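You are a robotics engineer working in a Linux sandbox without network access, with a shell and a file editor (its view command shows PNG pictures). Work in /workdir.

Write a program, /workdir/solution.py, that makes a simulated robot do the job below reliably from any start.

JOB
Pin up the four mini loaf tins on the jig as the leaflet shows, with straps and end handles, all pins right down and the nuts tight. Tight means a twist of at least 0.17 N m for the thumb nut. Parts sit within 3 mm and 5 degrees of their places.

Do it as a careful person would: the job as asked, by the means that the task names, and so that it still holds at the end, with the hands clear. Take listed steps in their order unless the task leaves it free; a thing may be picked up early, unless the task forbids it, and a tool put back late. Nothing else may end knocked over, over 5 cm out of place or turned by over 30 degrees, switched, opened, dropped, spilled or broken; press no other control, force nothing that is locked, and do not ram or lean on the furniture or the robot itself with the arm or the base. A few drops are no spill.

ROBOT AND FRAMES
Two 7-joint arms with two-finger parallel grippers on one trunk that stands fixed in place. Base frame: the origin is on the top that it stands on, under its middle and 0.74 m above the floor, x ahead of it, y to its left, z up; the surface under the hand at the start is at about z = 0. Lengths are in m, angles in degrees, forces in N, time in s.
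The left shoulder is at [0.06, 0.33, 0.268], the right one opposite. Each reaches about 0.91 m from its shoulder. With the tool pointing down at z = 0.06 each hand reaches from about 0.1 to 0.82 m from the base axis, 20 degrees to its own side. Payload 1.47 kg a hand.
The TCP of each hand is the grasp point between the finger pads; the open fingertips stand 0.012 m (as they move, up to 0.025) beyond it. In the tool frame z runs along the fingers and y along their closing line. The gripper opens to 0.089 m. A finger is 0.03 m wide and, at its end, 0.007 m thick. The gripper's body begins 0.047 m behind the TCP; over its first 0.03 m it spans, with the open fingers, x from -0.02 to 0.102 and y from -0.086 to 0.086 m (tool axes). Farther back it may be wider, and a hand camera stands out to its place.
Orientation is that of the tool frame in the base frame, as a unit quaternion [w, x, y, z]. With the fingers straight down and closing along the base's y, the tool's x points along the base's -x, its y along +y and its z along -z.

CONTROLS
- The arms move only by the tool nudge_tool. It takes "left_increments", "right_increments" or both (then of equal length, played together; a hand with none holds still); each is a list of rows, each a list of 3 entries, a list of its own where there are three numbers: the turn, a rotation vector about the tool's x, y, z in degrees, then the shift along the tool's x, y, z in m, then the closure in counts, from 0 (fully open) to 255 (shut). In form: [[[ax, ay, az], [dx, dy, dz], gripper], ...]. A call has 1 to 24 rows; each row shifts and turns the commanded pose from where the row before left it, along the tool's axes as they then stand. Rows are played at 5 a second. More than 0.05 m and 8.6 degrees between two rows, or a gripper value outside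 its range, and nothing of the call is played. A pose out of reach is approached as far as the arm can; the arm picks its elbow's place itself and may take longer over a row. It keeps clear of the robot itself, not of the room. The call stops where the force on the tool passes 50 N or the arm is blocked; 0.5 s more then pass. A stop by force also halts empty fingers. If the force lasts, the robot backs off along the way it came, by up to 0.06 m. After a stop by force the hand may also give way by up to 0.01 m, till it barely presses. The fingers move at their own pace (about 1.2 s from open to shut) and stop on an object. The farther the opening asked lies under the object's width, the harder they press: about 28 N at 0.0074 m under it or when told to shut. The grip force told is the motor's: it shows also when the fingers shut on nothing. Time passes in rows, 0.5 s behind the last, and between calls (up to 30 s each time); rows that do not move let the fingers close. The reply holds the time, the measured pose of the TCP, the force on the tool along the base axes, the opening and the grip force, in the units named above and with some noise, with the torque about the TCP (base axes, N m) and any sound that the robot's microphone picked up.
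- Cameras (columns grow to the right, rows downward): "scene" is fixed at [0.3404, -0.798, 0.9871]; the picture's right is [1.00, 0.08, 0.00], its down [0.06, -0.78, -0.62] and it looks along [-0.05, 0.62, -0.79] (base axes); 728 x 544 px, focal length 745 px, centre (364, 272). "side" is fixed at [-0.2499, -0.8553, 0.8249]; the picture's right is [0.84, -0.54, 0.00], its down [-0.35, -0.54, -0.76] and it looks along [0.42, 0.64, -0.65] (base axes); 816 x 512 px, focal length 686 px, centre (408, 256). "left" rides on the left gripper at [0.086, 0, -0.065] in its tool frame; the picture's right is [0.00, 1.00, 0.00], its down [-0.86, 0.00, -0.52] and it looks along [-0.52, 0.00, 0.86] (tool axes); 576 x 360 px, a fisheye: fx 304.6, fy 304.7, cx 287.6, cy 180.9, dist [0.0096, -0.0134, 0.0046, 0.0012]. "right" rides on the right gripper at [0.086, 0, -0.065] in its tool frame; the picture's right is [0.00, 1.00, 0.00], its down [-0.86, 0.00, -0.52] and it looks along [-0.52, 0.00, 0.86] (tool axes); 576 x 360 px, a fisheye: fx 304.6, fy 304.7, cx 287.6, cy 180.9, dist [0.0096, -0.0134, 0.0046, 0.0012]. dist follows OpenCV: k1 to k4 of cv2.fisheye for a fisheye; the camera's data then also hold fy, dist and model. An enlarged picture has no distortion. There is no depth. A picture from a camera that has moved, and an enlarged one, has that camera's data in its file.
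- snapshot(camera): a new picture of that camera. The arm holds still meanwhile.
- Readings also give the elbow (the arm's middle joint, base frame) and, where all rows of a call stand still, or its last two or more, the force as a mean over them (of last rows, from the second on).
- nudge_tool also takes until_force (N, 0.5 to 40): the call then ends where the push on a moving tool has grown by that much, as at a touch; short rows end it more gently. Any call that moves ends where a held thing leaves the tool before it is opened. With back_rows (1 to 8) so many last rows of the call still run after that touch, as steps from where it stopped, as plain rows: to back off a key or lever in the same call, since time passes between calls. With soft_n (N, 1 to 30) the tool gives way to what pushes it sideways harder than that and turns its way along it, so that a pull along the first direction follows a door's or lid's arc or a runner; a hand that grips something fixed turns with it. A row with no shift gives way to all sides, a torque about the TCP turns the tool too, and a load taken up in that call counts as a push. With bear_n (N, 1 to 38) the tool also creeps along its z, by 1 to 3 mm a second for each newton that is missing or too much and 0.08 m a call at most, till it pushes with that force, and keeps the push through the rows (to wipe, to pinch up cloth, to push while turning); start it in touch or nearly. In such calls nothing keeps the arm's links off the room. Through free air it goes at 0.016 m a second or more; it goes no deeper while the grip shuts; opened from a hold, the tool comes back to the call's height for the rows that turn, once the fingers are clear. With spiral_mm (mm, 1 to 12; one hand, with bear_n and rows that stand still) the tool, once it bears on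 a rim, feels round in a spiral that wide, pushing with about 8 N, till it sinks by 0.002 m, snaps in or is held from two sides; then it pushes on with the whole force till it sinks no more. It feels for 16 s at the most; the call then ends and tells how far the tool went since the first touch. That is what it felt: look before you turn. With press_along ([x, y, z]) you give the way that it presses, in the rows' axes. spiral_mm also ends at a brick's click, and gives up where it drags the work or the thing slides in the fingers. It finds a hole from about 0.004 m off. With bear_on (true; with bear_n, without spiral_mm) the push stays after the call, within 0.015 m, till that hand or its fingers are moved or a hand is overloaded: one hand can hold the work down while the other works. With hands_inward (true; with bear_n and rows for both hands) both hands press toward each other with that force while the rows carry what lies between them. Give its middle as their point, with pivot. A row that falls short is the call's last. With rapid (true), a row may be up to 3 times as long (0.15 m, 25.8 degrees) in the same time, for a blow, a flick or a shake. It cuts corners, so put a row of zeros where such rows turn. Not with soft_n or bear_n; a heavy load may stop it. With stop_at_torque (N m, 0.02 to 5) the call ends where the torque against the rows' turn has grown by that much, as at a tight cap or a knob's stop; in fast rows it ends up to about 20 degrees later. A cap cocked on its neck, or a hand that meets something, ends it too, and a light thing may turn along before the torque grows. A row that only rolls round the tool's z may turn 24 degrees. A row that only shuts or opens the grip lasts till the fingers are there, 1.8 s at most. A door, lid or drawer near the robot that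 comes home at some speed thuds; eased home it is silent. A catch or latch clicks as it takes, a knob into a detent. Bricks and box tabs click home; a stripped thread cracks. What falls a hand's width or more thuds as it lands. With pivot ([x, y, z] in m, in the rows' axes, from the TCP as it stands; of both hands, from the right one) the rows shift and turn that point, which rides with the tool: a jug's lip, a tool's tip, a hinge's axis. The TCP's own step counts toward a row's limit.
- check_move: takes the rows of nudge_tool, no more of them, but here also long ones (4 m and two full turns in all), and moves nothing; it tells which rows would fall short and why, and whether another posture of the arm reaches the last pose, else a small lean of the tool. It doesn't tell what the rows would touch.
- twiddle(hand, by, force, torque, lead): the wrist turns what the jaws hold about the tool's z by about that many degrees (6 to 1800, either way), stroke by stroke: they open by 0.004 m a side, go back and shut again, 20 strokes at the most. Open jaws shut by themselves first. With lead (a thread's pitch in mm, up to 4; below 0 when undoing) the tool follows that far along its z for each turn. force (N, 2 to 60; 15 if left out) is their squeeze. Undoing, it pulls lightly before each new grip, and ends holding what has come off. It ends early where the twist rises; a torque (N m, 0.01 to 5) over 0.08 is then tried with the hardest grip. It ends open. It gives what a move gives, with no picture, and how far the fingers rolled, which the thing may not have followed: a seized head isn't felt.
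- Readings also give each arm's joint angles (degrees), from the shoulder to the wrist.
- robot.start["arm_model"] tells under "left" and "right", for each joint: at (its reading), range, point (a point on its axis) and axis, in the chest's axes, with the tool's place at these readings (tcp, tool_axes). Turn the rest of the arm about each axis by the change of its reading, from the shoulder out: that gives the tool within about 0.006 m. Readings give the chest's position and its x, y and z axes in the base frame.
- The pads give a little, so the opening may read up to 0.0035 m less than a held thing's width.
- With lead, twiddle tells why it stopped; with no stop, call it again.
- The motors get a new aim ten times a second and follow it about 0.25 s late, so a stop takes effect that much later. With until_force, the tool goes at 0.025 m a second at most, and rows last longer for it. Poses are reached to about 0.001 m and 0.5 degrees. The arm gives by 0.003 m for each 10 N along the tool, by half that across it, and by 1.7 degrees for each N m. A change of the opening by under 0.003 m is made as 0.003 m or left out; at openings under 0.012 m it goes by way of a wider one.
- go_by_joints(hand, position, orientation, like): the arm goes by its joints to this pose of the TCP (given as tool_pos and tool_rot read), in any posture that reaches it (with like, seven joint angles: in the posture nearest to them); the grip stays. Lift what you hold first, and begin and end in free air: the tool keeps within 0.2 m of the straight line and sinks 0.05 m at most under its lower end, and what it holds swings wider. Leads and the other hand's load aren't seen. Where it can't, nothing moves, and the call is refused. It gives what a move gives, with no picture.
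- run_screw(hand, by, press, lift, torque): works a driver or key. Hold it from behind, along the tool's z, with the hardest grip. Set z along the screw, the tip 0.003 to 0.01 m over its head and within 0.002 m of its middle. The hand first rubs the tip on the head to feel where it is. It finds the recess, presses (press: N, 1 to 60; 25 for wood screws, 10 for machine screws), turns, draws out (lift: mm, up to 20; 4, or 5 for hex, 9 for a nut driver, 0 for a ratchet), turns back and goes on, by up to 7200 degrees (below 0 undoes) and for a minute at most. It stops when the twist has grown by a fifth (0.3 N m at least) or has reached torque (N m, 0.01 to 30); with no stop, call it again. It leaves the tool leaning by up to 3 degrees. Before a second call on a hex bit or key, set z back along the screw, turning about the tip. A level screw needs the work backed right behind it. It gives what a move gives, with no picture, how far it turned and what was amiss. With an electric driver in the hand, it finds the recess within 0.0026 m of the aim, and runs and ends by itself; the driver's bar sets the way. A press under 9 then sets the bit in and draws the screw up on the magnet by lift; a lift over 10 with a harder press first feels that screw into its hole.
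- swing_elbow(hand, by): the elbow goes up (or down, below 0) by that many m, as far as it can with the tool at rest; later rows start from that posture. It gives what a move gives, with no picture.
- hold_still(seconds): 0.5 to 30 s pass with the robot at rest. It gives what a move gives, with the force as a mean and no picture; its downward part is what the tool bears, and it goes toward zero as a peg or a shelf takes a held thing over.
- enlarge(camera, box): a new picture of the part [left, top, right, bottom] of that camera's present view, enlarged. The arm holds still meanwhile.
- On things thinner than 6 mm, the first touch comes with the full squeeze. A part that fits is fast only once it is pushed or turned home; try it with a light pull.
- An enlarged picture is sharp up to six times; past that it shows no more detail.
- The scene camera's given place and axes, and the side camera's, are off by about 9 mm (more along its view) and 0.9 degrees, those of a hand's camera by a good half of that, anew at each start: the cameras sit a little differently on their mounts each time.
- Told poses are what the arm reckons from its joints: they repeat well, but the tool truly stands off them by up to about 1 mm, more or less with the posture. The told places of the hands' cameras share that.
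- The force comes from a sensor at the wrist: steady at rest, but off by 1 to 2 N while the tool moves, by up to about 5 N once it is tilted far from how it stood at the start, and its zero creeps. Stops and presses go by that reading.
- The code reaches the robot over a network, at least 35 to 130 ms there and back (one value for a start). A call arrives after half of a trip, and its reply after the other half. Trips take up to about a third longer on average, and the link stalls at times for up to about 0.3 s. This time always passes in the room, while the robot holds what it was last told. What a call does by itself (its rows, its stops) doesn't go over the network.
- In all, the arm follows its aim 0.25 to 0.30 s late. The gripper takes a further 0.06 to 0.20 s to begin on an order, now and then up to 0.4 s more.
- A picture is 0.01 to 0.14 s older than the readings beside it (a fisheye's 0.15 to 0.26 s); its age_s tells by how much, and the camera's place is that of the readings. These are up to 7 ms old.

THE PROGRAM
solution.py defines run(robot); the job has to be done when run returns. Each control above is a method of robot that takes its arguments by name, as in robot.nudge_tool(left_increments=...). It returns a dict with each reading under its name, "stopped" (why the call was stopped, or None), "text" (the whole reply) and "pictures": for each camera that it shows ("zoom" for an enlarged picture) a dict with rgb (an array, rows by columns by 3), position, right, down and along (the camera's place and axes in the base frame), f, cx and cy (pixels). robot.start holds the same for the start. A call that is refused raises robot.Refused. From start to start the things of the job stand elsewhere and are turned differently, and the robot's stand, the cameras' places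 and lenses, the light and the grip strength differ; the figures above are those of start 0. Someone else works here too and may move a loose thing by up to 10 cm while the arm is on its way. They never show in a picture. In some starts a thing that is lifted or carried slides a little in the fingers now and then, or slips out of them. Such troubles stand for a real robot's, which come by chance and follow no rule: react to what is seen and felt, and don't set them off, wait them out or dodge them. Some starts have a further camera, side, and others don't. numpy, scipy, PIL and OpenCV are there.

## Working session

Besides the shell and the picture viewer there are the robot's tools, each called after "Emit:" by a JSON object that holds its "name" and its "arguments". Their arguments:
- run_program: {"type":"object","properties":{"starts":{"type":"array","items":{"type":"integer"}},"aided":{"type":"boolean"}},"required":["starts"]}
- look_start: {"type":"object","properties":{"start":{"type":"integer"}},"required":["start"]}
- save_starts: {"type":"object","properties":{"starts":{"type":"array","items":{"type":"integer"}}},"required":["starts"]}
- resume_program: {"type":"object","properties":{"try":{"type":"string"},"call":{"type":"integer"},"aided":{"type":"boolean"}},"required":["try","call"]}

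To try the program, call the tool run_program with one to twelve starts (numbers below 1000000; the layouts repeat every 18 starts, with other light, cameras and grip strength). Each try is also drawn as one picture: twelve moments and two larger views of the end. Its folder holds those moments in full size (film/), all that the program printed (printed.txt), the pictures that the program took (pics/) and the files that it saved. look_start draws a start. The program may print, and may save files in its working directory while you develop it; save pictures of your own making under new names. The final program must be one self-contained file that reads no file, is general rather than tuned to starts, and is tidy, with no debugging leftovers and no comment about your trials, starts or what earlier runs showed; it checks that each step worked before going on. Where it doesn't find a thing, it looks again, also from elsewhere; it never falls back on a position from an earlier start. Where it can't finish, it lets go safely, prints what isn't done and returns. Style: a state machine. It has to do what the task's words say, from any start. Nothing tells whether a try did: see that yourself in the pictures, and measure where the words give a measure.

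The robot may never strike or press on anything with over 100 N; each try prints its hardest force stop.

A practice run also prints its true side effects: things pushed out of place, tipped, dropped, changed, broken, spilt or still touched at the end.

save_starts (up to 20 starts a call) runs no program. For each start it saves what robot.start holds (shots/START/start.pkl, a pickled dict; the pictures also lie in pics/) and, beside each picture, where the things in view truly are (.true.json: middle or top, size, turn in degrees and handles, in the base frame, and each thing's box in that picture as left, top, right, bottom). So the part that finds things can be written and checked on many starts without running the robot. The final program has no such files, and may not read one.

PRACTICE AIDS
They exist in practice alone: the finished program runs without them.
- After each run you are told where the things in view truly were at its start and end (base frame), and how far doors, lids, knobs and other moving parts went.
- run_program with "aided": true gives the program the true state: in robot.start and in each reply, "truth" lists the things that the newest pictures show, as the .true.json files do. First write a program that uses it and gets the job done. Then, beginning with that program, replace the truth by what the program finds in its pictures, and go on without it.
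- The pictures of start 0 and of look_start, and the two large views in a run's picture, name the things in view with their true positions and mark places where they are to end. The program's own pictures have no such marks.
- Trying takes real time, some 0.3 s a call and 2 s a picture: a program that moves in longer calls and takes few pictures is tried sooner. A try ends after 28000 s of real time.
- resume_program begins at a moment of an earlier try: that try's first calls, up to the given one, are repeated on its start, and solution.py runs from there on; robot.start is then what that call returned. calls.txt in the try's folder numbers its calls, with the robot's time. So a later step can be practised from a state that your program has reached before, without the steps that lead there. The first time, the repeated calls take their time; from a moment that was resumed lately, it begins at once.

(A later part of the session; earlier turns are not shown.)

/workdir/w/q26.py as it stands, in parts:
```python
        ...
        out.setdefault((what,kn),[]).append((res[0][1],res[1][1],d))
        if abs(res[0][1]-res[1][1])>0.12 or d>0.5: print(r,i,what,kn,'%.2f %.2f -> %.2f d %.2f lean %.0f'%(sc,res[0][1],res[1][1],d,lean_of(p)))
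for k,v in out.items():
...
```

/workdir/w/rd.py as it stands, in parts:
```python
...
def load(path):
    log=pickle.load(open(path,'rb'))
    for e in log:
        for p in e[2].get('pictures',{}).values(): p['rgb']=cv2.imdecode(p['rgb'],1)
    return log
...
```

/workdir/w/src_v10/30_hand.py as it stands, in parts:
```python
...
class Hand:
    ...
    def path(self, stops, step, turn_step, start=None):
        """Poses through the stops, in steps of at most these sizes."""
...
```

Emit:
{"name": "run_program", "arguments": {"starts": [300,301,302,303,304,305,306,307,308,309,310,311]}}

```text
start 300: the program ran to its end; ended at 1399 s after 567 calls; force stops 0; side effects: none; picture: runs/038_start300/film.png
truly, at the start (base frame, m): mini loaf tin middle [0.162, 0.504, 0.021], turned -119.0 degrees; mini loaf tin middle [0.087, 0.635, 0.021], turned -44.0 degrees; mini loaf tin middle [0.31, 0.537, 0.021], turned -105.0 degrees; mini loaf tin middle [0.289, 0.719, 0.021], turned -78.0 degrees; flat strap middle [0.418, 0.25, 0.015], turned -90.0 degrees; flat strap middle [0.466, 0.25, 0.015], turned -90.0 degrees; tack pin middle [0.195, -0.005, 0.025], turned -90.0 degrees; tack pin middle [0.195, -0.05, 0.025], turned -90.0 degrees; tack pin middle [0.238, -0.005, 0.025], turned -90.0 degrees; tack pin middle [0.238, -0.05, 0.025], turned -90.0 degrees; tack pin middle [0.281, -0.005, 0.025], turned -90.0 degrees; tack pin middle [0.281, -0.05, 0.025], turned -90.0 degrees; tack pin middle [0.324, -0.005, 0.025], turned -90.0 degrees; tack pin middle [0.324, -0.05, 0.025], turned -90.0 degrees; end handle middle [0.489, -0.028, 0.009], turned -106.0 degrees; end handle middle [0.431, -0.135, 0.009], turned -77.0 degrees
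truly, at the end (base frame, m): mini loaf tin middle [0.3, 0.21, 0.039], turned 90.0 degrees; mini loaf tin middle [0.3, 0.288, 0.039], turned -90.0 degrees; mini loaf tin middle [0.301, 0.132, 0.039], turned -90.0 degrees; mini loaf tin middle [0.301, 0.366, 0.039], turned 90.0 degrees; flat strap middle [0.269, 0.249, 0.061], turned -90.0 degrees; flat strap middle [0.333, 0.249, 0.061], turned -90.0 degrees; tack pin middle [0.333, 0.211, 0.062], turned -45.0 degrees; tack pin middle [0.332, 0.367, 0.062], turned 0.0 degrees; tack pin middle [0.268, 0.211, 0.062], turned -45.0 degrees; tack pin middle [0.268, 0.367, 0.062], turned 0.0 degrees; tack pin middle [0.268, 0.133, 0.062], turned -92.0 degrees; tack pin middle [0.268, 0.289, 0.062], turned -45.0 degrees; tack pin middle [0.332, 0.133, 0.062], turned -90.0 degrees; tack pin middle [0.332, 0.288, 0.062], turned -45.0 degrees; end handle middle [0.299, 0.071, 0.071], turned -90.0 degrees; end handle middle [0.3, 0.429, 0.071], turned 90.0 degrees

start 301: the program ran to its end; ended at 1466 s after 586 calls; force stops 0; side effects: none; picture: runs/038_start301/film.png
truly, at the start (base frame, m): mini loaf tin middle [0.077, 0.626, 0.021], turned -42.0 degrees; mini loaf tin middle [0.247, 0.754, 0.021], turned -76.0 degrees; mini loaf tin middle [0.41, 0.717, 0.021], turned -98.0 degrees; mini loaf tin middle [0.321, 0.86, 0.021], turned -112.0 degrees; flat strap middle [0.418, 0.45, 0.015], turned -90.0 degrees; flat strap middle [0.466, 0.45, 0.015], turned -90.0 degrees; tack pin middle [0.195, 0.195, 0.025], turned -90.0 degrees; tack pin middle [0.195, 0.15, 0.025], turned -90.0 degrees; tack pin middle [0.238, 0.195, 0.025], turned -90.0 degrees; tack pin middle [0.238, 0.15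, 0.025], turned -90.0 degrees; tack pin middle [0.281, 0.195, 0.025], turned -90.0 degrees; tack pin middle [0.281, 0.15, 0.025], turned -90.0 degrees; tack pin middle [0.324, 0.195, 0.025], turned -90.0 degrees; tack pin middle [0.324, 0.15, 0.025], turned -90.0 degrees; end handle middle [0.49, 0.182, 0.009], turned -121.0 degrees; end handle middle [0.436, 0.101, 0.009], turned -92.0 degrees
truly, at the end (base frame, m): mini loaf tin middle [0.301, 0.333, 0.039], turned -90.0 degrees; mini loaf tin middle [0.301, 0.489, 0.039], turned -90.0 degrees; mini loaf tin middle [0.3, 0.411, 0.039], turned -90.0 degrees; mini loaf tin middle [0.3, 0.567, 0.039], turned -90.0 degrees; flat strap middle [0.269, 0.45, 0.061], turned -90.0 degrees; flat strap middle [0.333, 0.45, 0.061], turned -90.0 degrees; tack pin middle [0.268, 0.411, 0.062], turned -45.0 degrees; tack pin middle [0.268, 0.567, 0.062], turned 2.0 degrees; tack pin middle [0.269, 0.333, 0.062], turned -45.0 degrees; tack pin middle [0.268, 0.489, 0.062], turned 0.0 degrees; tack pin middle [0.332, 0.567, 0.062], turned 79.0 degrees; tack pin middle [0.332, 0.489, 0.062], turned 0.0 degrees; tack pin middle [0.332, 0.333, 0.062], turned -45.0 degrees; tack pin middle [0.332, 0.411, 0.062], turned -45.0 degrees; end handle middle [0.301, 0.629, 0.071], turned 91.0 degrees; end handle middle [0.3, 0.271, 0.071], turned -90.0 degrees

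start 302: the program ran to its end; ended at 1427 s after 554 calls; force stops 0; side effects: none; picture: runs/038_start302/film.png
truly, at the start (base frame, m): mini loaf tin middle [0.225, 0.338, 0.021], turned -91.0 degrees; mini loaf tin middle [0.188, 0.432, 0.021], turned 116.0 degrees; mini loaf tin middle [0.377, 0.31, 0.021], turned -102.0 degrees; mini loaf tin middle [0.32, 0.481, 0.021], turned -171.0 degrees; flat strap middle [0.418, 0.05, 0.015], turned -90.0 degrees; flat strap middle [0.466, 0.05, 0.015], turned -90.0 degrees; tack pin middle [0.195, -0.205, 0.025], turned -90.0 degrees; tack pin middle [0.195, -0.25, 0.025], turned -90.0 degrees; tack pin middle [0.238, -0.205, 0.025], turned -90.0 degrees; tack pin middle [0.238, -0.25, 0.025], turned -90.0 degrees; tack pin middle [0.281, -0.205, 0.025], turned -90.0 degrees; tack pin middle [0.281, -0.25, 0.025], turned -90.0 degrees; tack pin middle [0.324, -0.205, 0.025], turned -90.0 degrees; tack pin middle [0.324, -0.25, 0.025], turned -90.0 degrees; end handle middle [0.483, -0.243, 0.009], turned -89.0 degrees; end handle middle [0.495, -0.312, 0.009], turned -74.0 degrees
truly, at the end (base frame, m): mini loaf tin middle [0.3, 0.166, 0.039], turned -90.0 degrees; mini loaf tin middle [0.3, 0.088, 0.039], turned 90.0 degrees; mini loaf tin middle [0.3, -0.067, 0.039], turned -90.0 degrees; mini loaf tin middle [0.3, 0.01, 0.039], turned 90.0 degrees; flat strap middle [0.268, 0.049, 0.061], turned -90.0 degrees; flat strap middle [0.332, 0.049, 0.061], turned -90.0 degrees; tack pin middle [0.332, 0.01, 0.062], turned -45.0 degrees; tack pin middle [0.333, 0.166, 0.062], turned -45.0 degrees; tack pin middle [0.268, 0.011, 0.062], turned -89.0 degrees; tack pin middle [0.268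, 0.166, 0.062], turned -45.0 degrees; tack pin middle [0.268, -0.067, 0.062], turned -90.0 degrees; tack pin middle [0.268, 0.089, 0.062], turned -90.0 degrees; tack pin middle [0.332, -0.067, 0.062], turned -90.0 degrees; tack pin middle [0.332, 0.088, 0.062], turned -45.0 degrees; end handle middle [0.3, -0.129, 0.071], turned -90.0 degrees; end handle middle [0.301, 0.229, 0.071], turned 90.0 degrees

start 303: the program ran to its end; ended at 1464 s after 572 calls; force stops 0; side effects: none; picture: runs/038_start303/film.png
truly, at the start (base frame, m): mini loaf tin middle [0.133, 0.703, 0.021], turned -66.0 degrees; mini loaf tin middle [0.214, 0.845, 0.021], turned -77.0 degrees; mini loaf tin middle [0.479, 0.742, 0.021], turned -91.0 degrees; mini loaf tin middle [0.394, 0.895, 0.021], turned -99.0 degrees; flat strap middle [0.418, 0.45, 0.015], turned -90.0 degrees; flat strap middle [0.466, 0.45, 0.015], turned -90.0 degrees; tack pin middle [0.195, 0.195, 0.025], turned -90.0 degrees; tack pin middle [0.195, 0.15, 0.025], turned -90.0 degrees; tack pin middle [0.238, 0.195, 0.025], turned -90.0 degrees; tack pin middle [0.238, 0.15, 0.025], turned -90.0 degrees; tack pin middle [0.281, 0.195, 0.025], turned -90.0 degrees; tack pin middle [0.281, 0.15, 0.025], turned -90.0 degrees; tack pin middle [0.324, 0.195, 0.025], turned -90.0 degrees; tack pin middle [0.324, 0.15, 0.025], turned -90.0 degrees; end handle middle [0.421, 0.211, 0.009], turned -84.0 degrees; end handle middle [0.459, 0.126, 0.009], turned -75.0 degrees
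truly, at the end (base frame, m): mini loaf tin middle [0.301, 0.333, 0.039], turned -90.0 degrees; mini loaf tin middle [0.301, 0.489, 0.039], turned -90.0 degrees; mini loaf tin middle [0.301, 0.411, 0.039], turned -90.0 degrees; mini loaf tin middle [0.301, 0.567, 0.039], turned -90.0 degrees; flat strap middle [0.269, 0.45, 0.061], turned -90.0 degrees; flat strap middle [0.333, 0.45, 0.061], turned -90.0 degrees; tack pin middle [0.268, 0.567, 0.062], turned 0.0 degrees; tack pin middle [0.333, 0.567, 0.062], turned 0.0 degrees; tack pin middle [0.269, 0.333, 0.062], turned -45.0 degrees; tack pin middle [0.268, 0.489, 0.062], turned 0.0 degrees; tack pin middle [0.268, 0.411, 0.062], turned -30.0 degrees; tack pin middle [0.332, 0.489, 0.062], turned 10.0 degrees; tack pin middle [0.333, 0.333, 0.062], turned -45.0 degrees; tack pin middle [0.333, 0.411, 0.062], turned -45.0 degrees; end handle middle [0.3, 0.271, 0.071], turned -90.0 degrees; end handle middle [0.301, 0.629, 0.071], turned 90.0 degrees

start 304: the program ran to its end; ended at 1364 s after 540 calls; force stops 0; side effects: none; picture: runs/038_start304/film.png
truly, at the start (base frame, m): mini loaf tin middle [0.075, 0.612, 0.021], turned 13.0 degrees; mini loaf tin middle [0.221, 0.809, 0.021], turned -132.0 degrees; mini loaf tin middle [0.393, 0.731, 0.021], turned 115.0 degrees; mini loaf tin middle [0.449, 0.868, 0.021], turned -127.0 degrees; flat strap middle [0.418, 0.45, 0.015], turned -90.0 degrees; flat strap middle [0.466, 0.45, 0.015], turned -90.0 degrees; tack pin middle [0.195, 0.195, 0.025], turned -90.0 degrees; tack pin middle [0.195, 0.15, 0.025], turned -90.0 degrees; tack pin middle [0.238, 0.195, 0.025], turned -90.0 degrees; tack pin middle [0.238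, 0.15, 0.025], turned -90.0 degrees; tack pin middle [0.281, 0.195, 0.025], turned -90.0 degrees; tack pin middle [0.281, 0.15, 0.025], turned -90.0 degrees; tack pin middle [0.324, 0.195, 0.025], turned -90.0 degrees; tack pin middle [0.324, 0.15, 0.025], turned -90.0 degrees; end handle middle [0.443, 0.203, 0.009], turned 83.0 degrees; end handle middle [0.438, 0.123, 0.009], turned -120.0 degrees
truly, at the end (base frame, m): mini loaf tin middle [0.3, 0.567, 0.039], turned -90.0 degrees; mini loaf tin middle [0.301, 0.411, 0.039], turned 90.0 degrees; mini loaf tin middle [0.3, 0.333, 0.039], turned 90.0 degrees; mini loaf tin middle [0.301, 0.489, 0.039], turned -90.0 degrees; flat strap middle [0.268, 0.45, 0.061], turned -90.0 degrees; flat strap middle [0.332, 0.45, 0.061], turned -90.0 degrees; tack pin middle [0.268, 0.567, 0.062], turned 0.0 degrees; tack pin middle [0.332, 0.567, 0.062], turned -13.0 degrees; tack pin middle [0.268, 0.333, 0.062], turned -45.0 degrees; tack pin middle [0.268, 0.489, 0.062], turned 0.0 degrees; tack pin middle [0.269, 0.411, 0.062], turned -45.0 degrees; tack pin middle [0.332, 0.489, 0.062], turned 0.0 degrees; tack pin middle [0.332, 0.333, 0.062], turned -45.0 degrees; tack pin middle [0.332, 0.411, 0.062], turned -45.0 degrees; end handle middle [0.3, 0.629, 0.071], turned 89.0 degrees; end handle middle [0.3, 0.271, 0.071], turned -90.0 degrees

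start 305: the program ran to its end; ended at 1552 s after 687 calls; force stops 0; side effects: none; picture: runs/038_start305/film.png
truly, at the start (base frame, m): mini loaf tin middle [0.079, 0.566, 0.021], turned -122.0 degrees; mini loaf tin middle [0.21, 0.748, 0.021], turned 145.0 degrees; mini loaf tin middle [0.36, 0.627, 0.021], turned -78.0 degrees; mini loaf tin middle [0.341, 0.75, 0.021], turned 47.0 degrees; flat strap middle [0.418, 0.35, 0.015], turned -90.0 degrees; flat strap middle [0.466, 0.35, 0.015], turned -90.0 degrees; tack pin middle [0.195, 0.095, 0.025], turned -90.0 degrees; tack pin middle [0.195, 0.05, 0.025], turned -90.0 degrees; tack pin middle [0.238, 0.095, 0.025], turned -90.0 degrees; tack pin middle [0.238, 0.05, 0.025], turned -90.0 degrees; tack pin middle [0.281, 0.095, 0.025], turned -90.0 degrees; tack pin middle [0.281, 0.05, 0.025], turned -90.0 degrees; tack pin middle [0.324, 0.095, 0.025], turned -90.0 degrees; tack pin middle [0.324, 0.05, 0.025], turned -90.0 degrees; end handle middle [0.475, 0.105, 0.009], turned -97.0 degrees; end handle middle [0.309, -0.063, 0.009], turned -74.0 degrees
truly, at the end (base frame, m): mini loaf tin middle [0.3, 0.467, 0.039], turned 90.0 degrees; mini loaf tin middle [0.301, 0.31, 0.039], turned 90.0 degrees; mini loaf tin middle [0.3, 0.232, 0.039], turned -90.0 degrees; mini loaf tin middle [0.301, 0.389, 0.039], turned -90.0 degrees; flat strap middle [0.269, 0.349, 0.061], turned -90.0 degrees; flat strap middle [0.332, 0.35, 0.061], turned -90.0 degrees; tack pin middle [0.332, 0.311, 0.062], turned -45.0 degrees; tack pin middle [0.332, 0.467, 0.062], turned 55.0 degrees; tack pin middle [0.268, 0.233, 0.062], turned -45.0 degrees; tack pin middle [0.268, 0.389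, 0.062], turned 11.0 degrees; tack pin middle [0.268, 0.311, 0.062], turned -45.0 degrees; tack pin middle [0.268, 0.466, 0.062], turned 13.0 degrees; tack pin middle [0.332, 0.233, 0.062], turned -90.0 degrees; tack pin middle [0.332, 0.389, 0.062], turned -45.0 degrees; end handle middle [0.3, 0.17, 0.071], turned -90.0 degrees; end handle middle [0.301, 0.529, 0.071], turned 90.0 degrees

start 306: the program ran to its end; ended at 1710 s after 726 calls; force stops 0; side effects: none; picture: runs/038_start306/film.png
truly, at the start (base frame, m): mini loaf tin middle [0.055, 0.139, 0.021], turned -73.0 degrees; mini loaf tin middle [0.237, 0.362, 0.021], turned 168.0 degrees; mini loaf tin middle [0.317, 0.203, 0.021], turned -100.0 degrees; mini loaf tin middle [0.407, 0.342, 0.021], turned 24.0 degrees; flat strap middle [0.418, -0.05, 0.015], turned -90.0 degrees; flat strap middle [0.466, -0.05, 0.015], turned -90.0 degrees; tack pin middle [0.195, -0.305, 0.025], turned -90.0 degrees; tack pin middle [0.195, -0.35, 0.025], turned -90.0 degrees; tack pin middle [0.238, -0.305, 0.025], turned -90.0 degrees; tack pin middle [0.238, -0.35, 0.025], turned -90.0 degrees; tack pin middle [0.281, -0.305, 0.025], turned -90.0 degrees; tack pin middle [0.281, -0.35, 0.025], turned -90.0 degrees; tack pin middle [0.324, -0.305, 0.025], turned -90.0 degrees; tack pin middle [0.324, -0.35, 0.025], turned -90.0 degrees; end handle middle [0.418, -0.294, 0.009], turned -114.0 degrees; end handle middle [0.493, -0.36, 0.009], turned -90.0 degrees
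truly, at the end (base frame, m): mini loaf tin middle [0.301, 0.067, 0.039], turned -90.0 degrees; mini loaf tin middle [0.301, -0.089, 0.039], turned 90.0 degrees; mini loaf tin middle [0.301, -0.167, 0.039], turned -90.0 degrees; mini loaf tin middle [0.3, -0.011, 0.039], turned -90.0 degrees; flat strap middle [0.268, -0.05, 0.061], turned -90.0 degrees; flat strap middle [0.333, -0.05, 0.061], turned -90.0 degrees; tack pin middle [0.268, 0.066, 0.062], turned -45.0 degrees; tack pin middle [0.332, 0.067, 0.062], turned -45.0 degrees; tack pin middle [0.268, -0.167, 0.062], turned -79.0 degrees; tack pin middle [0.268, -0.011, 0.062], turned -90.0 degrees; tack pin middle [0.332, -0.167, 0.062], turned -103.0 degrees; tack pin middle [0.332, -0.089, 0.062], turned -90.0 degrees; tack pin middle [0.268, -0.089, 0.062], turned -102.0 degrees; tack pin middle [0.332, -0.011, 0.062], turned -90.0 degrees; end handle middle [0.3, -0.229, 0.071], turned -90.0 degrees; end handle middle [0.301, 0.129, 0.071], turned 90.0 degrees

start 307: the program ran to its end; ended at 1512 s after 628 calls; force stops 0; side effects: none; picture: runs/038_start307/film.png
truly, at the start (base frame, m): mini loaf tin middle [0.094, 0.236, 0.021], turned 98.0 degrees; mini loaf tin middle [0.25, 0.453, 0.021], turned 32.0 degrees; mini loaf tin middle [0.381, 0.308, 0.021], turned -80.0 degrees; mini loaf tin middle [0.459, 0.403, 0.021], turned -82.0 degrees; flat strap middle [0.418, 0.05, 0.015], turned -90.0 degrees; flat strap middle [0.466, 0.05, 0.015], turned -90.0 degrees; tack pin middle [0.195, -0.205, 0.025], turned -90.0 degrees; tack pin middle [0.195, -0.25, 0.025], turned -90.0 degrees; tack pin middle [0.238, -0.205, 0.025], turned -90.0 degrees; tack pin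 middle [0.238, -0.25, 0.025], turned -90.0 degrees; tack pin middle [0.281, -0.205, 0.025], turned -90.0 degrees; tack pin middle [0.281, -0.25, 0.025], turned -90.0 degrees; tack pin middle [0.324, -0.205, 0.025], turned -90.0 degrees; tack pin middle [0.324, -0.25, 0.025], turned -90.0 degrees; end handle middle [0.478, -0.229, 0.009], turned -82.0 degrees; end handle middle [0.415, -0.327, 0.009], turned -101.0 degrees
truly, at the end (base frame, m): mini loaf tin middle [0.301, 0.167, 0.039], turned 90.0 degrees; mini loaf tin middle [0.301, 0.089, 0.039], turned -90.0 degrees; mini loaf tin middle [0.301, -0.067, 0.039], turned -90.0 degrees; mini loaf tin middle [0.301, 0.011, 0.039], turned -91.0 degrees; flat strap middle [0.268, 0.051, 0.061], turned -90.0 degrees; flat strap middle [0.333, 0.05, 0.061], turned -90.0 degrees; tack pin middle [0.332, 0.011, 0.062], turned -45.0 degrees; tack pin middle [0.332, 0.167, 0.062], turned -45.0 degrees; tack pin middle [0.268, 0.011, 0.062], turned -90.0 degrees; tack pin middle [0.268, 0.167, 0.062], turned -45.0 degrees; tack pin middle [0.268, -0.067, 0.062], turned -89.0 degrees; tack pin middle [0.268, 0.089, 0.062], turned -89.0 degrees; tack pin middle [0.332, -0.067, 0.062], turned -90.0 degrees; tack pin middle [0.332, 0.089, 0.062], turned -44.0 degrees; end handle middle [0.3, -0.129, 0.071], turned -90.0 degrees; end handle middle [0.301, 0.23, 0.071], turned 90.0 degrees

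start 308: the program ran to its end; ended at 1521 s after 641 calls; force stops 1, the hardest at 50 N; side effects: none; picture: runs/038_start308/film.png
truly, at the start (base frame, m): mini loaf tin middle [0.138, 0.209, 0.021], turned 155.0 degrees; mini loaf tin middle [0.24, 0.46, 0.021], turned 104.0 degrees; mini loaf tin middle [0.403, 0.305, 0.021], turned -114.0 degrees; mini loaf tin middle [0.414, 0.451, 0.021], turned -95.0 degrees; flat strap middle [0.418, 0.05, 0.015], turned -90.0 degrees; flat strap middle [0.466, 0.05, 0.015], turned -90.0 degrees; tack pin middle [0.195, -0.205, 0.025], turned -90.0 degrees; tack pin middle [0.195, -0.25, 0.025], turned -90.0 degrees; tack pin middle [0.238, -0.205, 0.025], turned -90.0 degrees; tack pin middle [0.238, -0.25, 0.025], turned -90.0 degrees; tack pin middle [0.281, -0.205, 0.025], turned -90.0 degrees; tack pin middle [0.281, -0.25, 0.025], turned -90.0 degrees; tack pin middle [0.324, -0.205, 0.025], turned -90.0 degrees; tack pin middle [0.324, -0.25, 0.025], turned -90.0 degrees; end handle middle [0.43, -0.183, 0.009], turned -105.0 degrees; end handle middle [0.487, -0.288, 0.009], turned -102.0 degrees
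truly, at the end (base frame, m): mini loaf tin middle [0.3, 0.011, 0.039], turned 89.0 degrees; mini loaf tin middle [0.3, 0.089, 0.039], turned 90.0 degrees; mini loaf tin middle [0.3, -0.067, 0.039], turned -90.0 degrees; mini loaf tin middle [0.301, 0.167, 0.039], turned -90.0 degrees; flat strap middle [0.268, 0.05, 0.061], turned -90.0 degrees; flat strap middle [0.332, 0.05, 0.061], turned -90.0 degrees; tack pin middle [0.332, 0.011, 0.062], turned 176.0 degrees; tack pin middle [0.332, 0.167, 0.062], turned 45.0 degrees; tack pin middle [0.268, 0.011, 0.063], turned 77.0 degrees; tack pin middle [0.308, 0.125, 0.036], turned 89.0 degrees; tack pin middle [0.268, -0.067, 0.063], turned -76.0 degrees; tack pin middle [0.268, 0.089, 0.062], turned 143.0 degrees; tack pin middle [0.332, -0.067, 0.062], turned 15.0 degrees; tack pin middle [0.332, 0.089, 0.062], turned 77.0 degrees; end handle middle [0.3, -0.129, 0.071], turned -90.0 degrees; end handle middle [0.3, 0.229, 0.071], turned 91.0 degrees

start 309: the program ran to its end; ended at 1641 s after 1336 calls; force stops 0; side effects: none; picture: runs/038_start309/film.png
truly, at the start (base frame, m): mini loaf tin middle [0.087, 0.578, 0.021], turned -55.0 degrees; mini loaf tin middle [0.073, 0.749, 0.021], turned -122.0 degrees; mini loaf tin middle [0.375, 0.727, 0.021], turned -86.0 degrees; mini loaf tin middle [0.345, 0.815, 0.021], turned -82.0 degrees; flat strap middle [0.418, 0.45, 0.015], turned -91.0 degrees; flat strap middle [0.466, 0.45, 0.015], turned -90.0 degrees; tack pin middle [0.195, 0.195, 0.025], turned -90.0 degrees; tack pin middle [0.195, 0.15, 0.025], turned -90.0 degrees; tack pin middle [0.238, 0.195, 0.025], turned -90.0 degrees; tack pin middle [0.238, 0.15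, 0.025], turned -90.0 degrees; tack pin middle [0.281, 0.195, 0.025], turned -90.0 degrees; tack pin middle [0.281, 0.15, 0.025], turned -90.0 degrees; tack pin middle [0.324, 0.195, 0.025], turned -90.0 degrees; tack pin middle [0.324, 0.15, 0.025], turned -90.0 degrees; end handle middle [0.456, 0.199, 0.009], turned 57.0 degrees; end handle middle [0.472, 0.075, 0.009], turned -88.0 degrees
truly, at the end (base frame, m): mini loaf tin middle [0.087, 0.578, 0.021], turned -55.0 degrees; mini loaf tin middle [0.073, 0.749, 0.021], turned -122.0 degrees; mini loaf tin middle [0.448, 0.249, 0.021], turned 95.0 degrees; mini loaf tin middle [0.299, 0.333, 0.039], turned -90.0 degrees; flat strap middle [0.42, 0.462, 0.015], turned -90.0 degrees; flat strap middle [0.465, 0.466, 0.015], turned -90.0 degrees; tack pin middle [0.195, 0.195, 0.025], turned -90.0 degrees; tack pin middle [0.195, 0.15, 0.025], turned -90.0 degrees; tack pin middle [0.238, 0.195, 0.025], turned -90.0 degrees; tack pin middle [0.238, 0.15, 0.025], turned -90.0 degrees; tack pin middle [0.281, 0.195, 0.025], turned -90.0 degrees; tack pin middle [0.281, 0.15, 0.025], turned -90.0 degrees; tack pin middle [0.324, 0.195, 0.025], turned -90.0 degrees; tack pin middle [0.324, 0.15, 0.025], turned -90.0 degrees; end handle middle [0.457, 0.168, 0.009], turned 91.0 degrees; end handle middle [0.472, 0.075, 0.009], turned -88.0 degrees
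Stopped because the tin was no longer where it had been seen. Not done: 3 x tin, 2 x strap, 8 x pin, 2 x end handle, 4 x thumb nut

start 310: the program ran to its end; ended at 1406 s after 549 calls; force stops 0; side effects: none; picture: runs/038_start310/film.png
truly, at the start (base frame, m): mini loaf tin middle [0.166, 0.509, 0.021], turned -8.0 degrees; mini loaf tin middle [0.142, 0.693, 0.021], turned 137.0 degrees; mini loaf tin middle [0.369, 0.503, 0.021], turned -104.0 degrees; mini loaf tin middle [0.293, 0.665, 0.021], turned -82.0 degrees; flat strap middle [0.418, 0.25, 0.015], turned -90.0 degrees; flat strap middle [0.466, 0.25, 0.015], turned -90.0 degrees; tack pin middle [0.195, -0.005, 0.025], turned -90.0 degrees; tack pin middle [0.195, -0.05, 0.025], turned -90.0 degrees; tack pin middle [0.238, -0.005, 0.025], turned -90.0 degrees; tack pin middle [0.238, -0.05, 0.025], turned -90.0 degrees; tack pin middle [0.281, -0.005, 0.025], turned -90.0 degrees; tack pin middle [0.281, -0.05, 0.025], turned -90.0 degrees; tack pin middle [0.324, -0.005, 0.025], turned -90.0 degrees; tack pin middle [0.324, -0.05, 0.025], turned -90.0 degrees; end handle middle [0.447, -0.018, 0.009], turned -96.0 degrees; end handle middle [0.473, -0.094, 0.009], turned -74.0 degrees
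truly, at the end (base frame, m): mini loaf tin middle [0.301, 0.21, 0.039], turned -90.0 degrees; mini loaf tin middle [0.3, 0.366, 0.039], turned 90.0 degrees; mini loaf tin middle [0.301, 0.132, 0.039], turned -90.0 degrees; mini loaf tin middle [0.3, 0.288, 0.039], turned -90.0 degrees; flat strap middle [0.269, 0.249, 0.061], turned -90.0 degrees; flat strap middle [0.333, 0.249, 0.061], turned -90.0 degrees; tack pin middle [0.332, 0.21, 0.062], turned -45.0 degrees; tack pin middle [0.332, 0.367, 0.062], turned 0.0 degrees; tack pin middle [0.269, 0.211, 0.062], turned -45.0 degrees; tack pin middle [0.268, 0.367, 0.062], turned 0.0 degrees; tack pin middle [0.268, 0.133, 0.062], turned -90.0 degrees; tack pin middle [0.269, 0.289, 0.062], turned -45.0 degrees; tack pin middle [0.332, 0.133, 0.062], turned -90.0 degrees; tack pin middle [0.332, 0.288, 0.062], turned -45.0 degrees; end handle middle [0.3, 0.071, 0.071], turned -89.0 degrees; end handle middle [0.299, 0.429, 0.071], turned 90.0 degrees

start 311: the program ran to its end; ended at 1428 s after 576 calls; force stops 0; side effects: none; picture: runs/038_start311/film.png
truly, at the start (base frame, m): mini loaf tin middle [0.185, 0.274, 0.021], turned 122.0 degrees; mini loaf tin middle [0.248, 0.408, 0.021], turned -111.0 degrees; mini loaf tin middle [0.337, 0.303, 0.021], turned -86.0 degrees; mini loaf tin middle [0.458, 0.476, 0.021], turned 62.0 degrees; flat strap middle [0.418, 0.05, 0.015], turned -90.0 degrees; flat strap middle [0.466, 0.05, 0.015], turned -90.0 degrees; tack pin middle [0.195, -0.205, 0.025], turned -90.0 degrees; tack pin middle [0.195, -0.25, 0.025], turned -90.0 degrees; tack pin middle [0.238, -0.205, 0.025], turned -90.0 degrees; tack pin middle [0.238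, -0.25, 0.025], turned -90.0 degrees; tack pin middle [0.281, -0.205, 0.025], turned -90.0 degrees; tack pin middle [0.281, -0.25, 0.025], turned -90.0 degrees; tack pin middle [0.324, -0.205, 0.025], turned -90.0 degrees; tack pin middle [0.324, -0.25, 0.025], turned -90.0 degrees; end handle middle [0.478, -0.179, 0.009], turned -82.0 degrees; end handle middle [0.454, -0.315, 0.009], turned -106.0 degrees
truly, at the end (base frame, m): mini loaf tin middle [0.301, 0.01, 0.039], turned 90.0 degrees; mini loaf tin middle [0.301, 0.166, 0.039], turned -90.0 degrees; mini loaf tin middle [0.301, -0.068, 0.039], turned -90.0 degrees; mini loaf tin middle [0.3, 0.088, 0.039], turned 90.0 degrees; flat strap middle [0.268, 0.049, 0.061], turned -90.0 degrees; flat strap middle [0.333, 0.049, 0.061], turned -90.0 degrees; tack pin middle [0.332, 0.01, 0.062], turned -45.0 degrees; tack pin middle [0.332, 0.167, 0.062], turned -45.0 degrees; tack pin middle [0.268, 0.011, 0.062], turned -90.0 degrees; tack pin middle [0.268, 0.167, 0.062], turned -46.0 degrees; tack pin middle [0.268, -0.067, 0.062], turned -82.0 degrees; tack pin middle [0.268, 0.089, 0.062], turned -90.0 degrees; tack pin middle [0.332, -0.067, 0.062], turned -90.0 degrees; tack pin middle [0.332, 0.089, 0.062], turned -45.0 degrees; end handle middle [0.3, -0.129, 0.071], turned -90.0 degrees; end handle middle [0.301, 0.228, 0.071], turned 90.0 degrees
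```

```bash
cd /workdir/runs; ls 038_start308 ; ls 038_start308/pics | wc -l; ls 038_start308/pics | head -5; cat 038_start308/printed.txt; head -3 038_start308/calls.txt; grep -v "check_move" 038_start308/calls.txt | awk '{print $4}' | sort | uniq -c; cat 038_start308/pics/$(ls 038_start308/pics | grep json | sed -n 30p)
```

```text
calls.txt
film
film.png
pics
printed.txt
solution.py
158
000_left.json
000_left.png
000_right.json
000_right.png
000_scene.json
1 1.8 s swing_elbow
2 7.2 s nudge_tool
3 8.8 s nudge_tool
     67 enlarge
     20 go_by_joints
      3 hold_still
    380 nudge_tool
      8 snapshot
      1 swing_elbow
      9 twiddle
{"position": [0.354, 0.4893, 0.1559], "right": [0.2523, -0.9677, -0.0003], "down": [-0.6712, -0.1753, 0.7203], "along": [-0.697, -0.1816, -0.6937], "f": 689.0, "cx": 260.9, "cy": 397.4, "age_s": 0.229}
```

View /workdir/runs/038_start308/film.png

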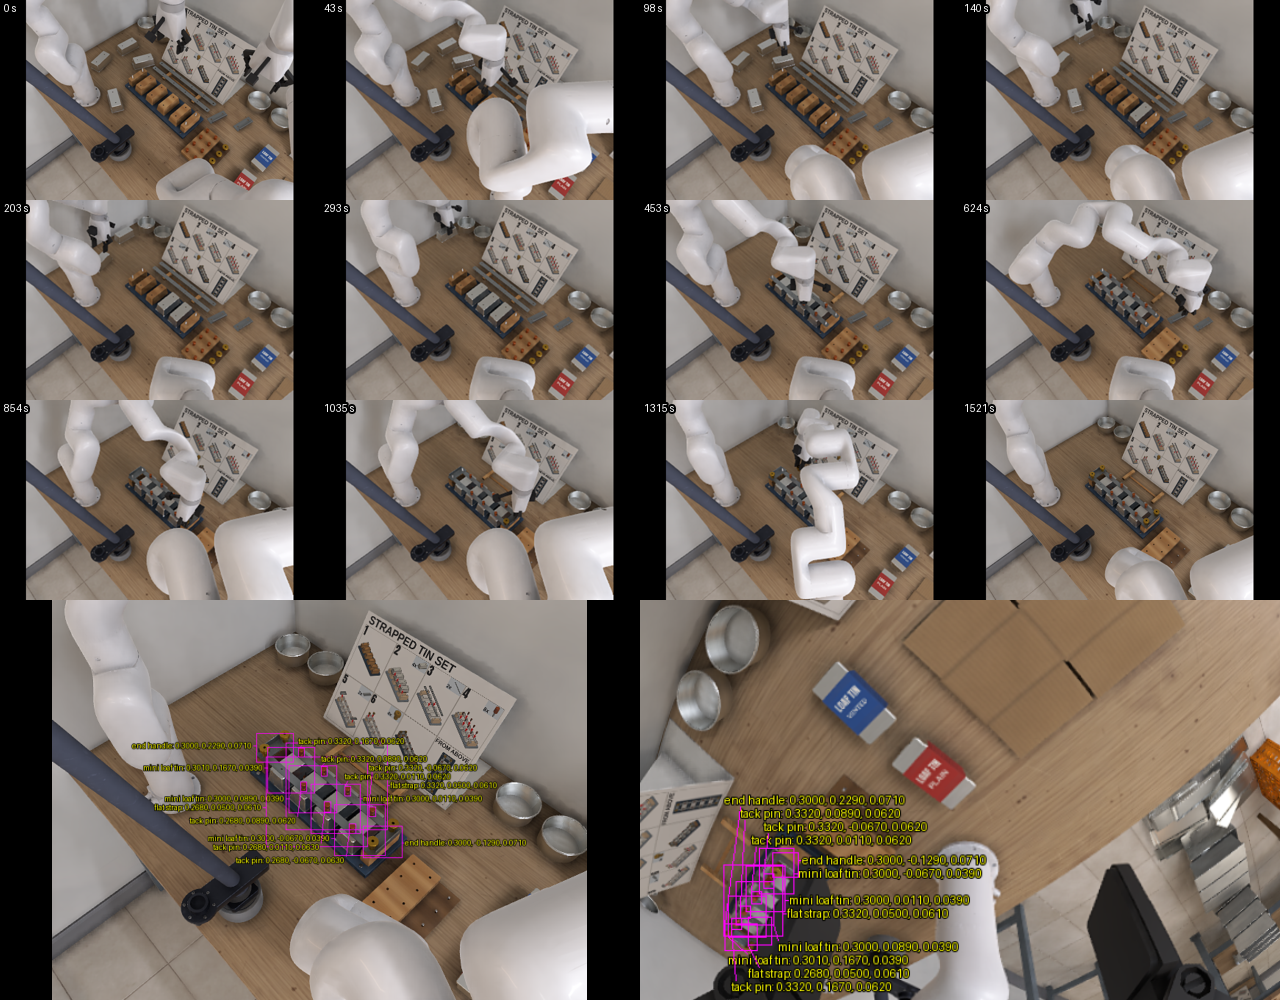

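View /workdir/runs/038_start309/film.png

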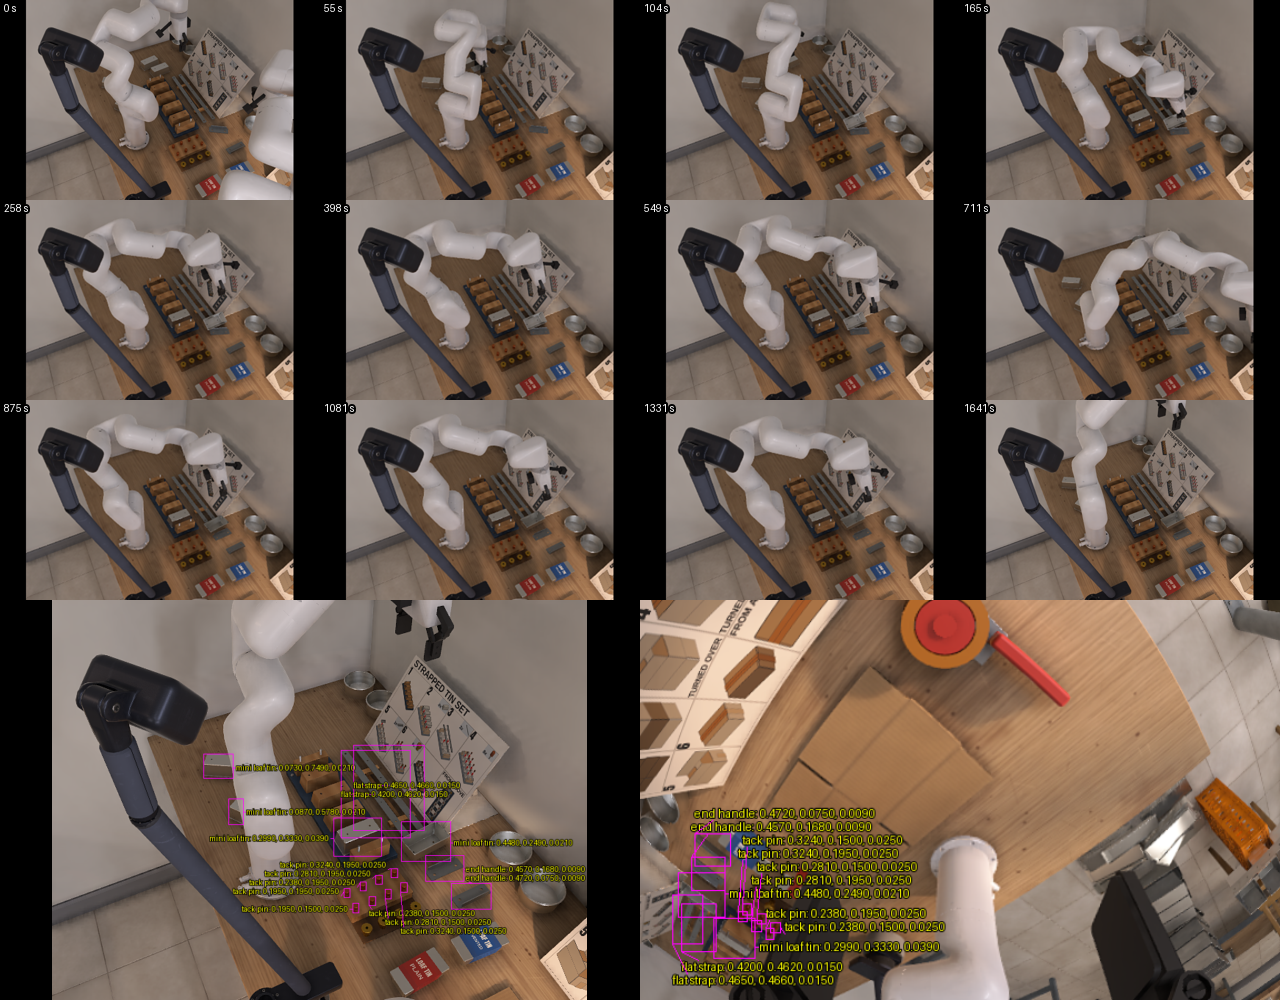

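```bash
cd /workdir/w; python3 - <<'E'
import cv2,glob,json,os,numpy as np
def sheet(run,sel,out,size=200,cols=7):
    ims=[]
    for p in sel:
        m=cv2.imread(p); s=size/max(m.shape[:2]); m=cv2.resize(m,None,fx=s,fy=s); m=np.pad(m,((0,size-m.shape[0]),(0,size-m.shape[1]),(0,0)))
        j=json.load(open(p[:-4]+'.json')); cv2.putText(m,os.path.basename(p)[:4]+' %.2f %.2f'%tuple(j['position'][:2]),(2,12),0,0.42,(0,255,255),1); ims.append(m)
    ims+=[np.zeros_like(ims[0])]*(-len(ims)%cols)
    cv2.imwrite(out,np.vstack([np.hstack(ims[i:i+cols]) for i in range(0,len(ims),cols)]))
P=sorted(glob.glob('/workdir/runs/038_start308/pics/*.png')); print(len(P),[os.path.basename(p) for p in P[40:]])
sheet('',P[-28:],'v1.png')
P=sorted(glob.glob('/workdir/runs/038_start309/pics/*.png')); print(len(P))
sheet('',P[18:24]+P[-9:-3],'v2.png',330,4)
E
awk '$1>=395 && $1<=500' ../runs/038_start308/calls.txt | grep -v check_move | awk '{printf "%s:%s:%s ",$1,$2,substr($4,1,3)}'
```

```text
79 ['260_zoom.png', '269_zoom.png', '276_zoom.png', '280_zoom.png', '289_zoom.png', '295_zoom.png', '300_left.png', '304_zoom.png', '312_zoom.png', '326_zoom.png', '335_zoom.png', '348_zoom.png', '357_zoom.png', '373_zoom.png', '381_zoom.png', '395_zoom.png', '403_zoom.png', '417_zoom.png', '426_zoom.png', '440_zoom.png', '450_zoom.png', '465_zoom.png', '475_zoom.png', '488_left.png', '496_zoom.png', '504_zoom.png', '510_zoom.png', '518_zoom.png', '529_zoom.png', '535_zoom.png', '548_left.png', '555_zoom.png', '563_zoom.png', '591_zoom.png', '599_zoom.png', '632_zoom.png', '642_zoom.png', '665_zoom.png', '675_zoom.png']
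792
395:547.0:nud 397:547.4:enl 399:548.4:nud 400:550.0:nud 401:551.2:nud 402:552.6:nud 404:558.3:nud 405:560.2:nud 406:560.2:enl 407:561.8:nud 408:562.8:nud 409:564.4:nud 410:567.0:nud 411:572.5:nud 412:573.4:nud 413:574.8:nud 414:576.1:nud 415:577.2:nud 416:579.6:nud 417:580.9:nud 419:585.0:nud 421:585.3:enl 423:586.4:nud 424:588.0:nud 425:589.4:nud 426:590.7:nud 428:596.4:nud 429:598.1:nud 430:598.2:enl 431:599.8:nud 432:600.8:nud 433:603.9:nud 434:605.1:nud 435:606.4:nud 436:607.9:nud 437:608.8:nud 438:611.1:nud 439:612.1:nud 441:615.8:nud 442:617.6:nud 443:617.7:sna 445:619.8:nud 446:621.0:go_ 448:623.9:nud 450:624.1:enl 452:626.0:nud 453:628.2:nud 454:630.1:nud 455:631.5:nud 457:635.5:nud 458:635.6:enl 459:637.1:nud 460:638.1:nud 461:640.8:nud 462:642.0:nud 463:643.6:nud 464:643.6:enl 465:648.0:nud 467:649.3:nud 468:651.7:go_ 470:655.4:nud 472:655.7:enl 474:656.9:nud 475:659.1:nud 476:660.5:nud 477:661.9:nud 479:667.6:nud 480:673.0:nud 481:674.1:nud 482:674.2:enl 483:675.8:nud 484:676.8:nud 485:679.7:nud 486:680.9:nud 487:682.5:nud 488:682.6:enl 490:684.3:nud 491:685.9:go_ 492:691.4:nud 493:694.0:nud 495:695.2:nud 496:696.9:go_ 498:701.8:nud 499:703.6:nud 500:703.7:sna 
```

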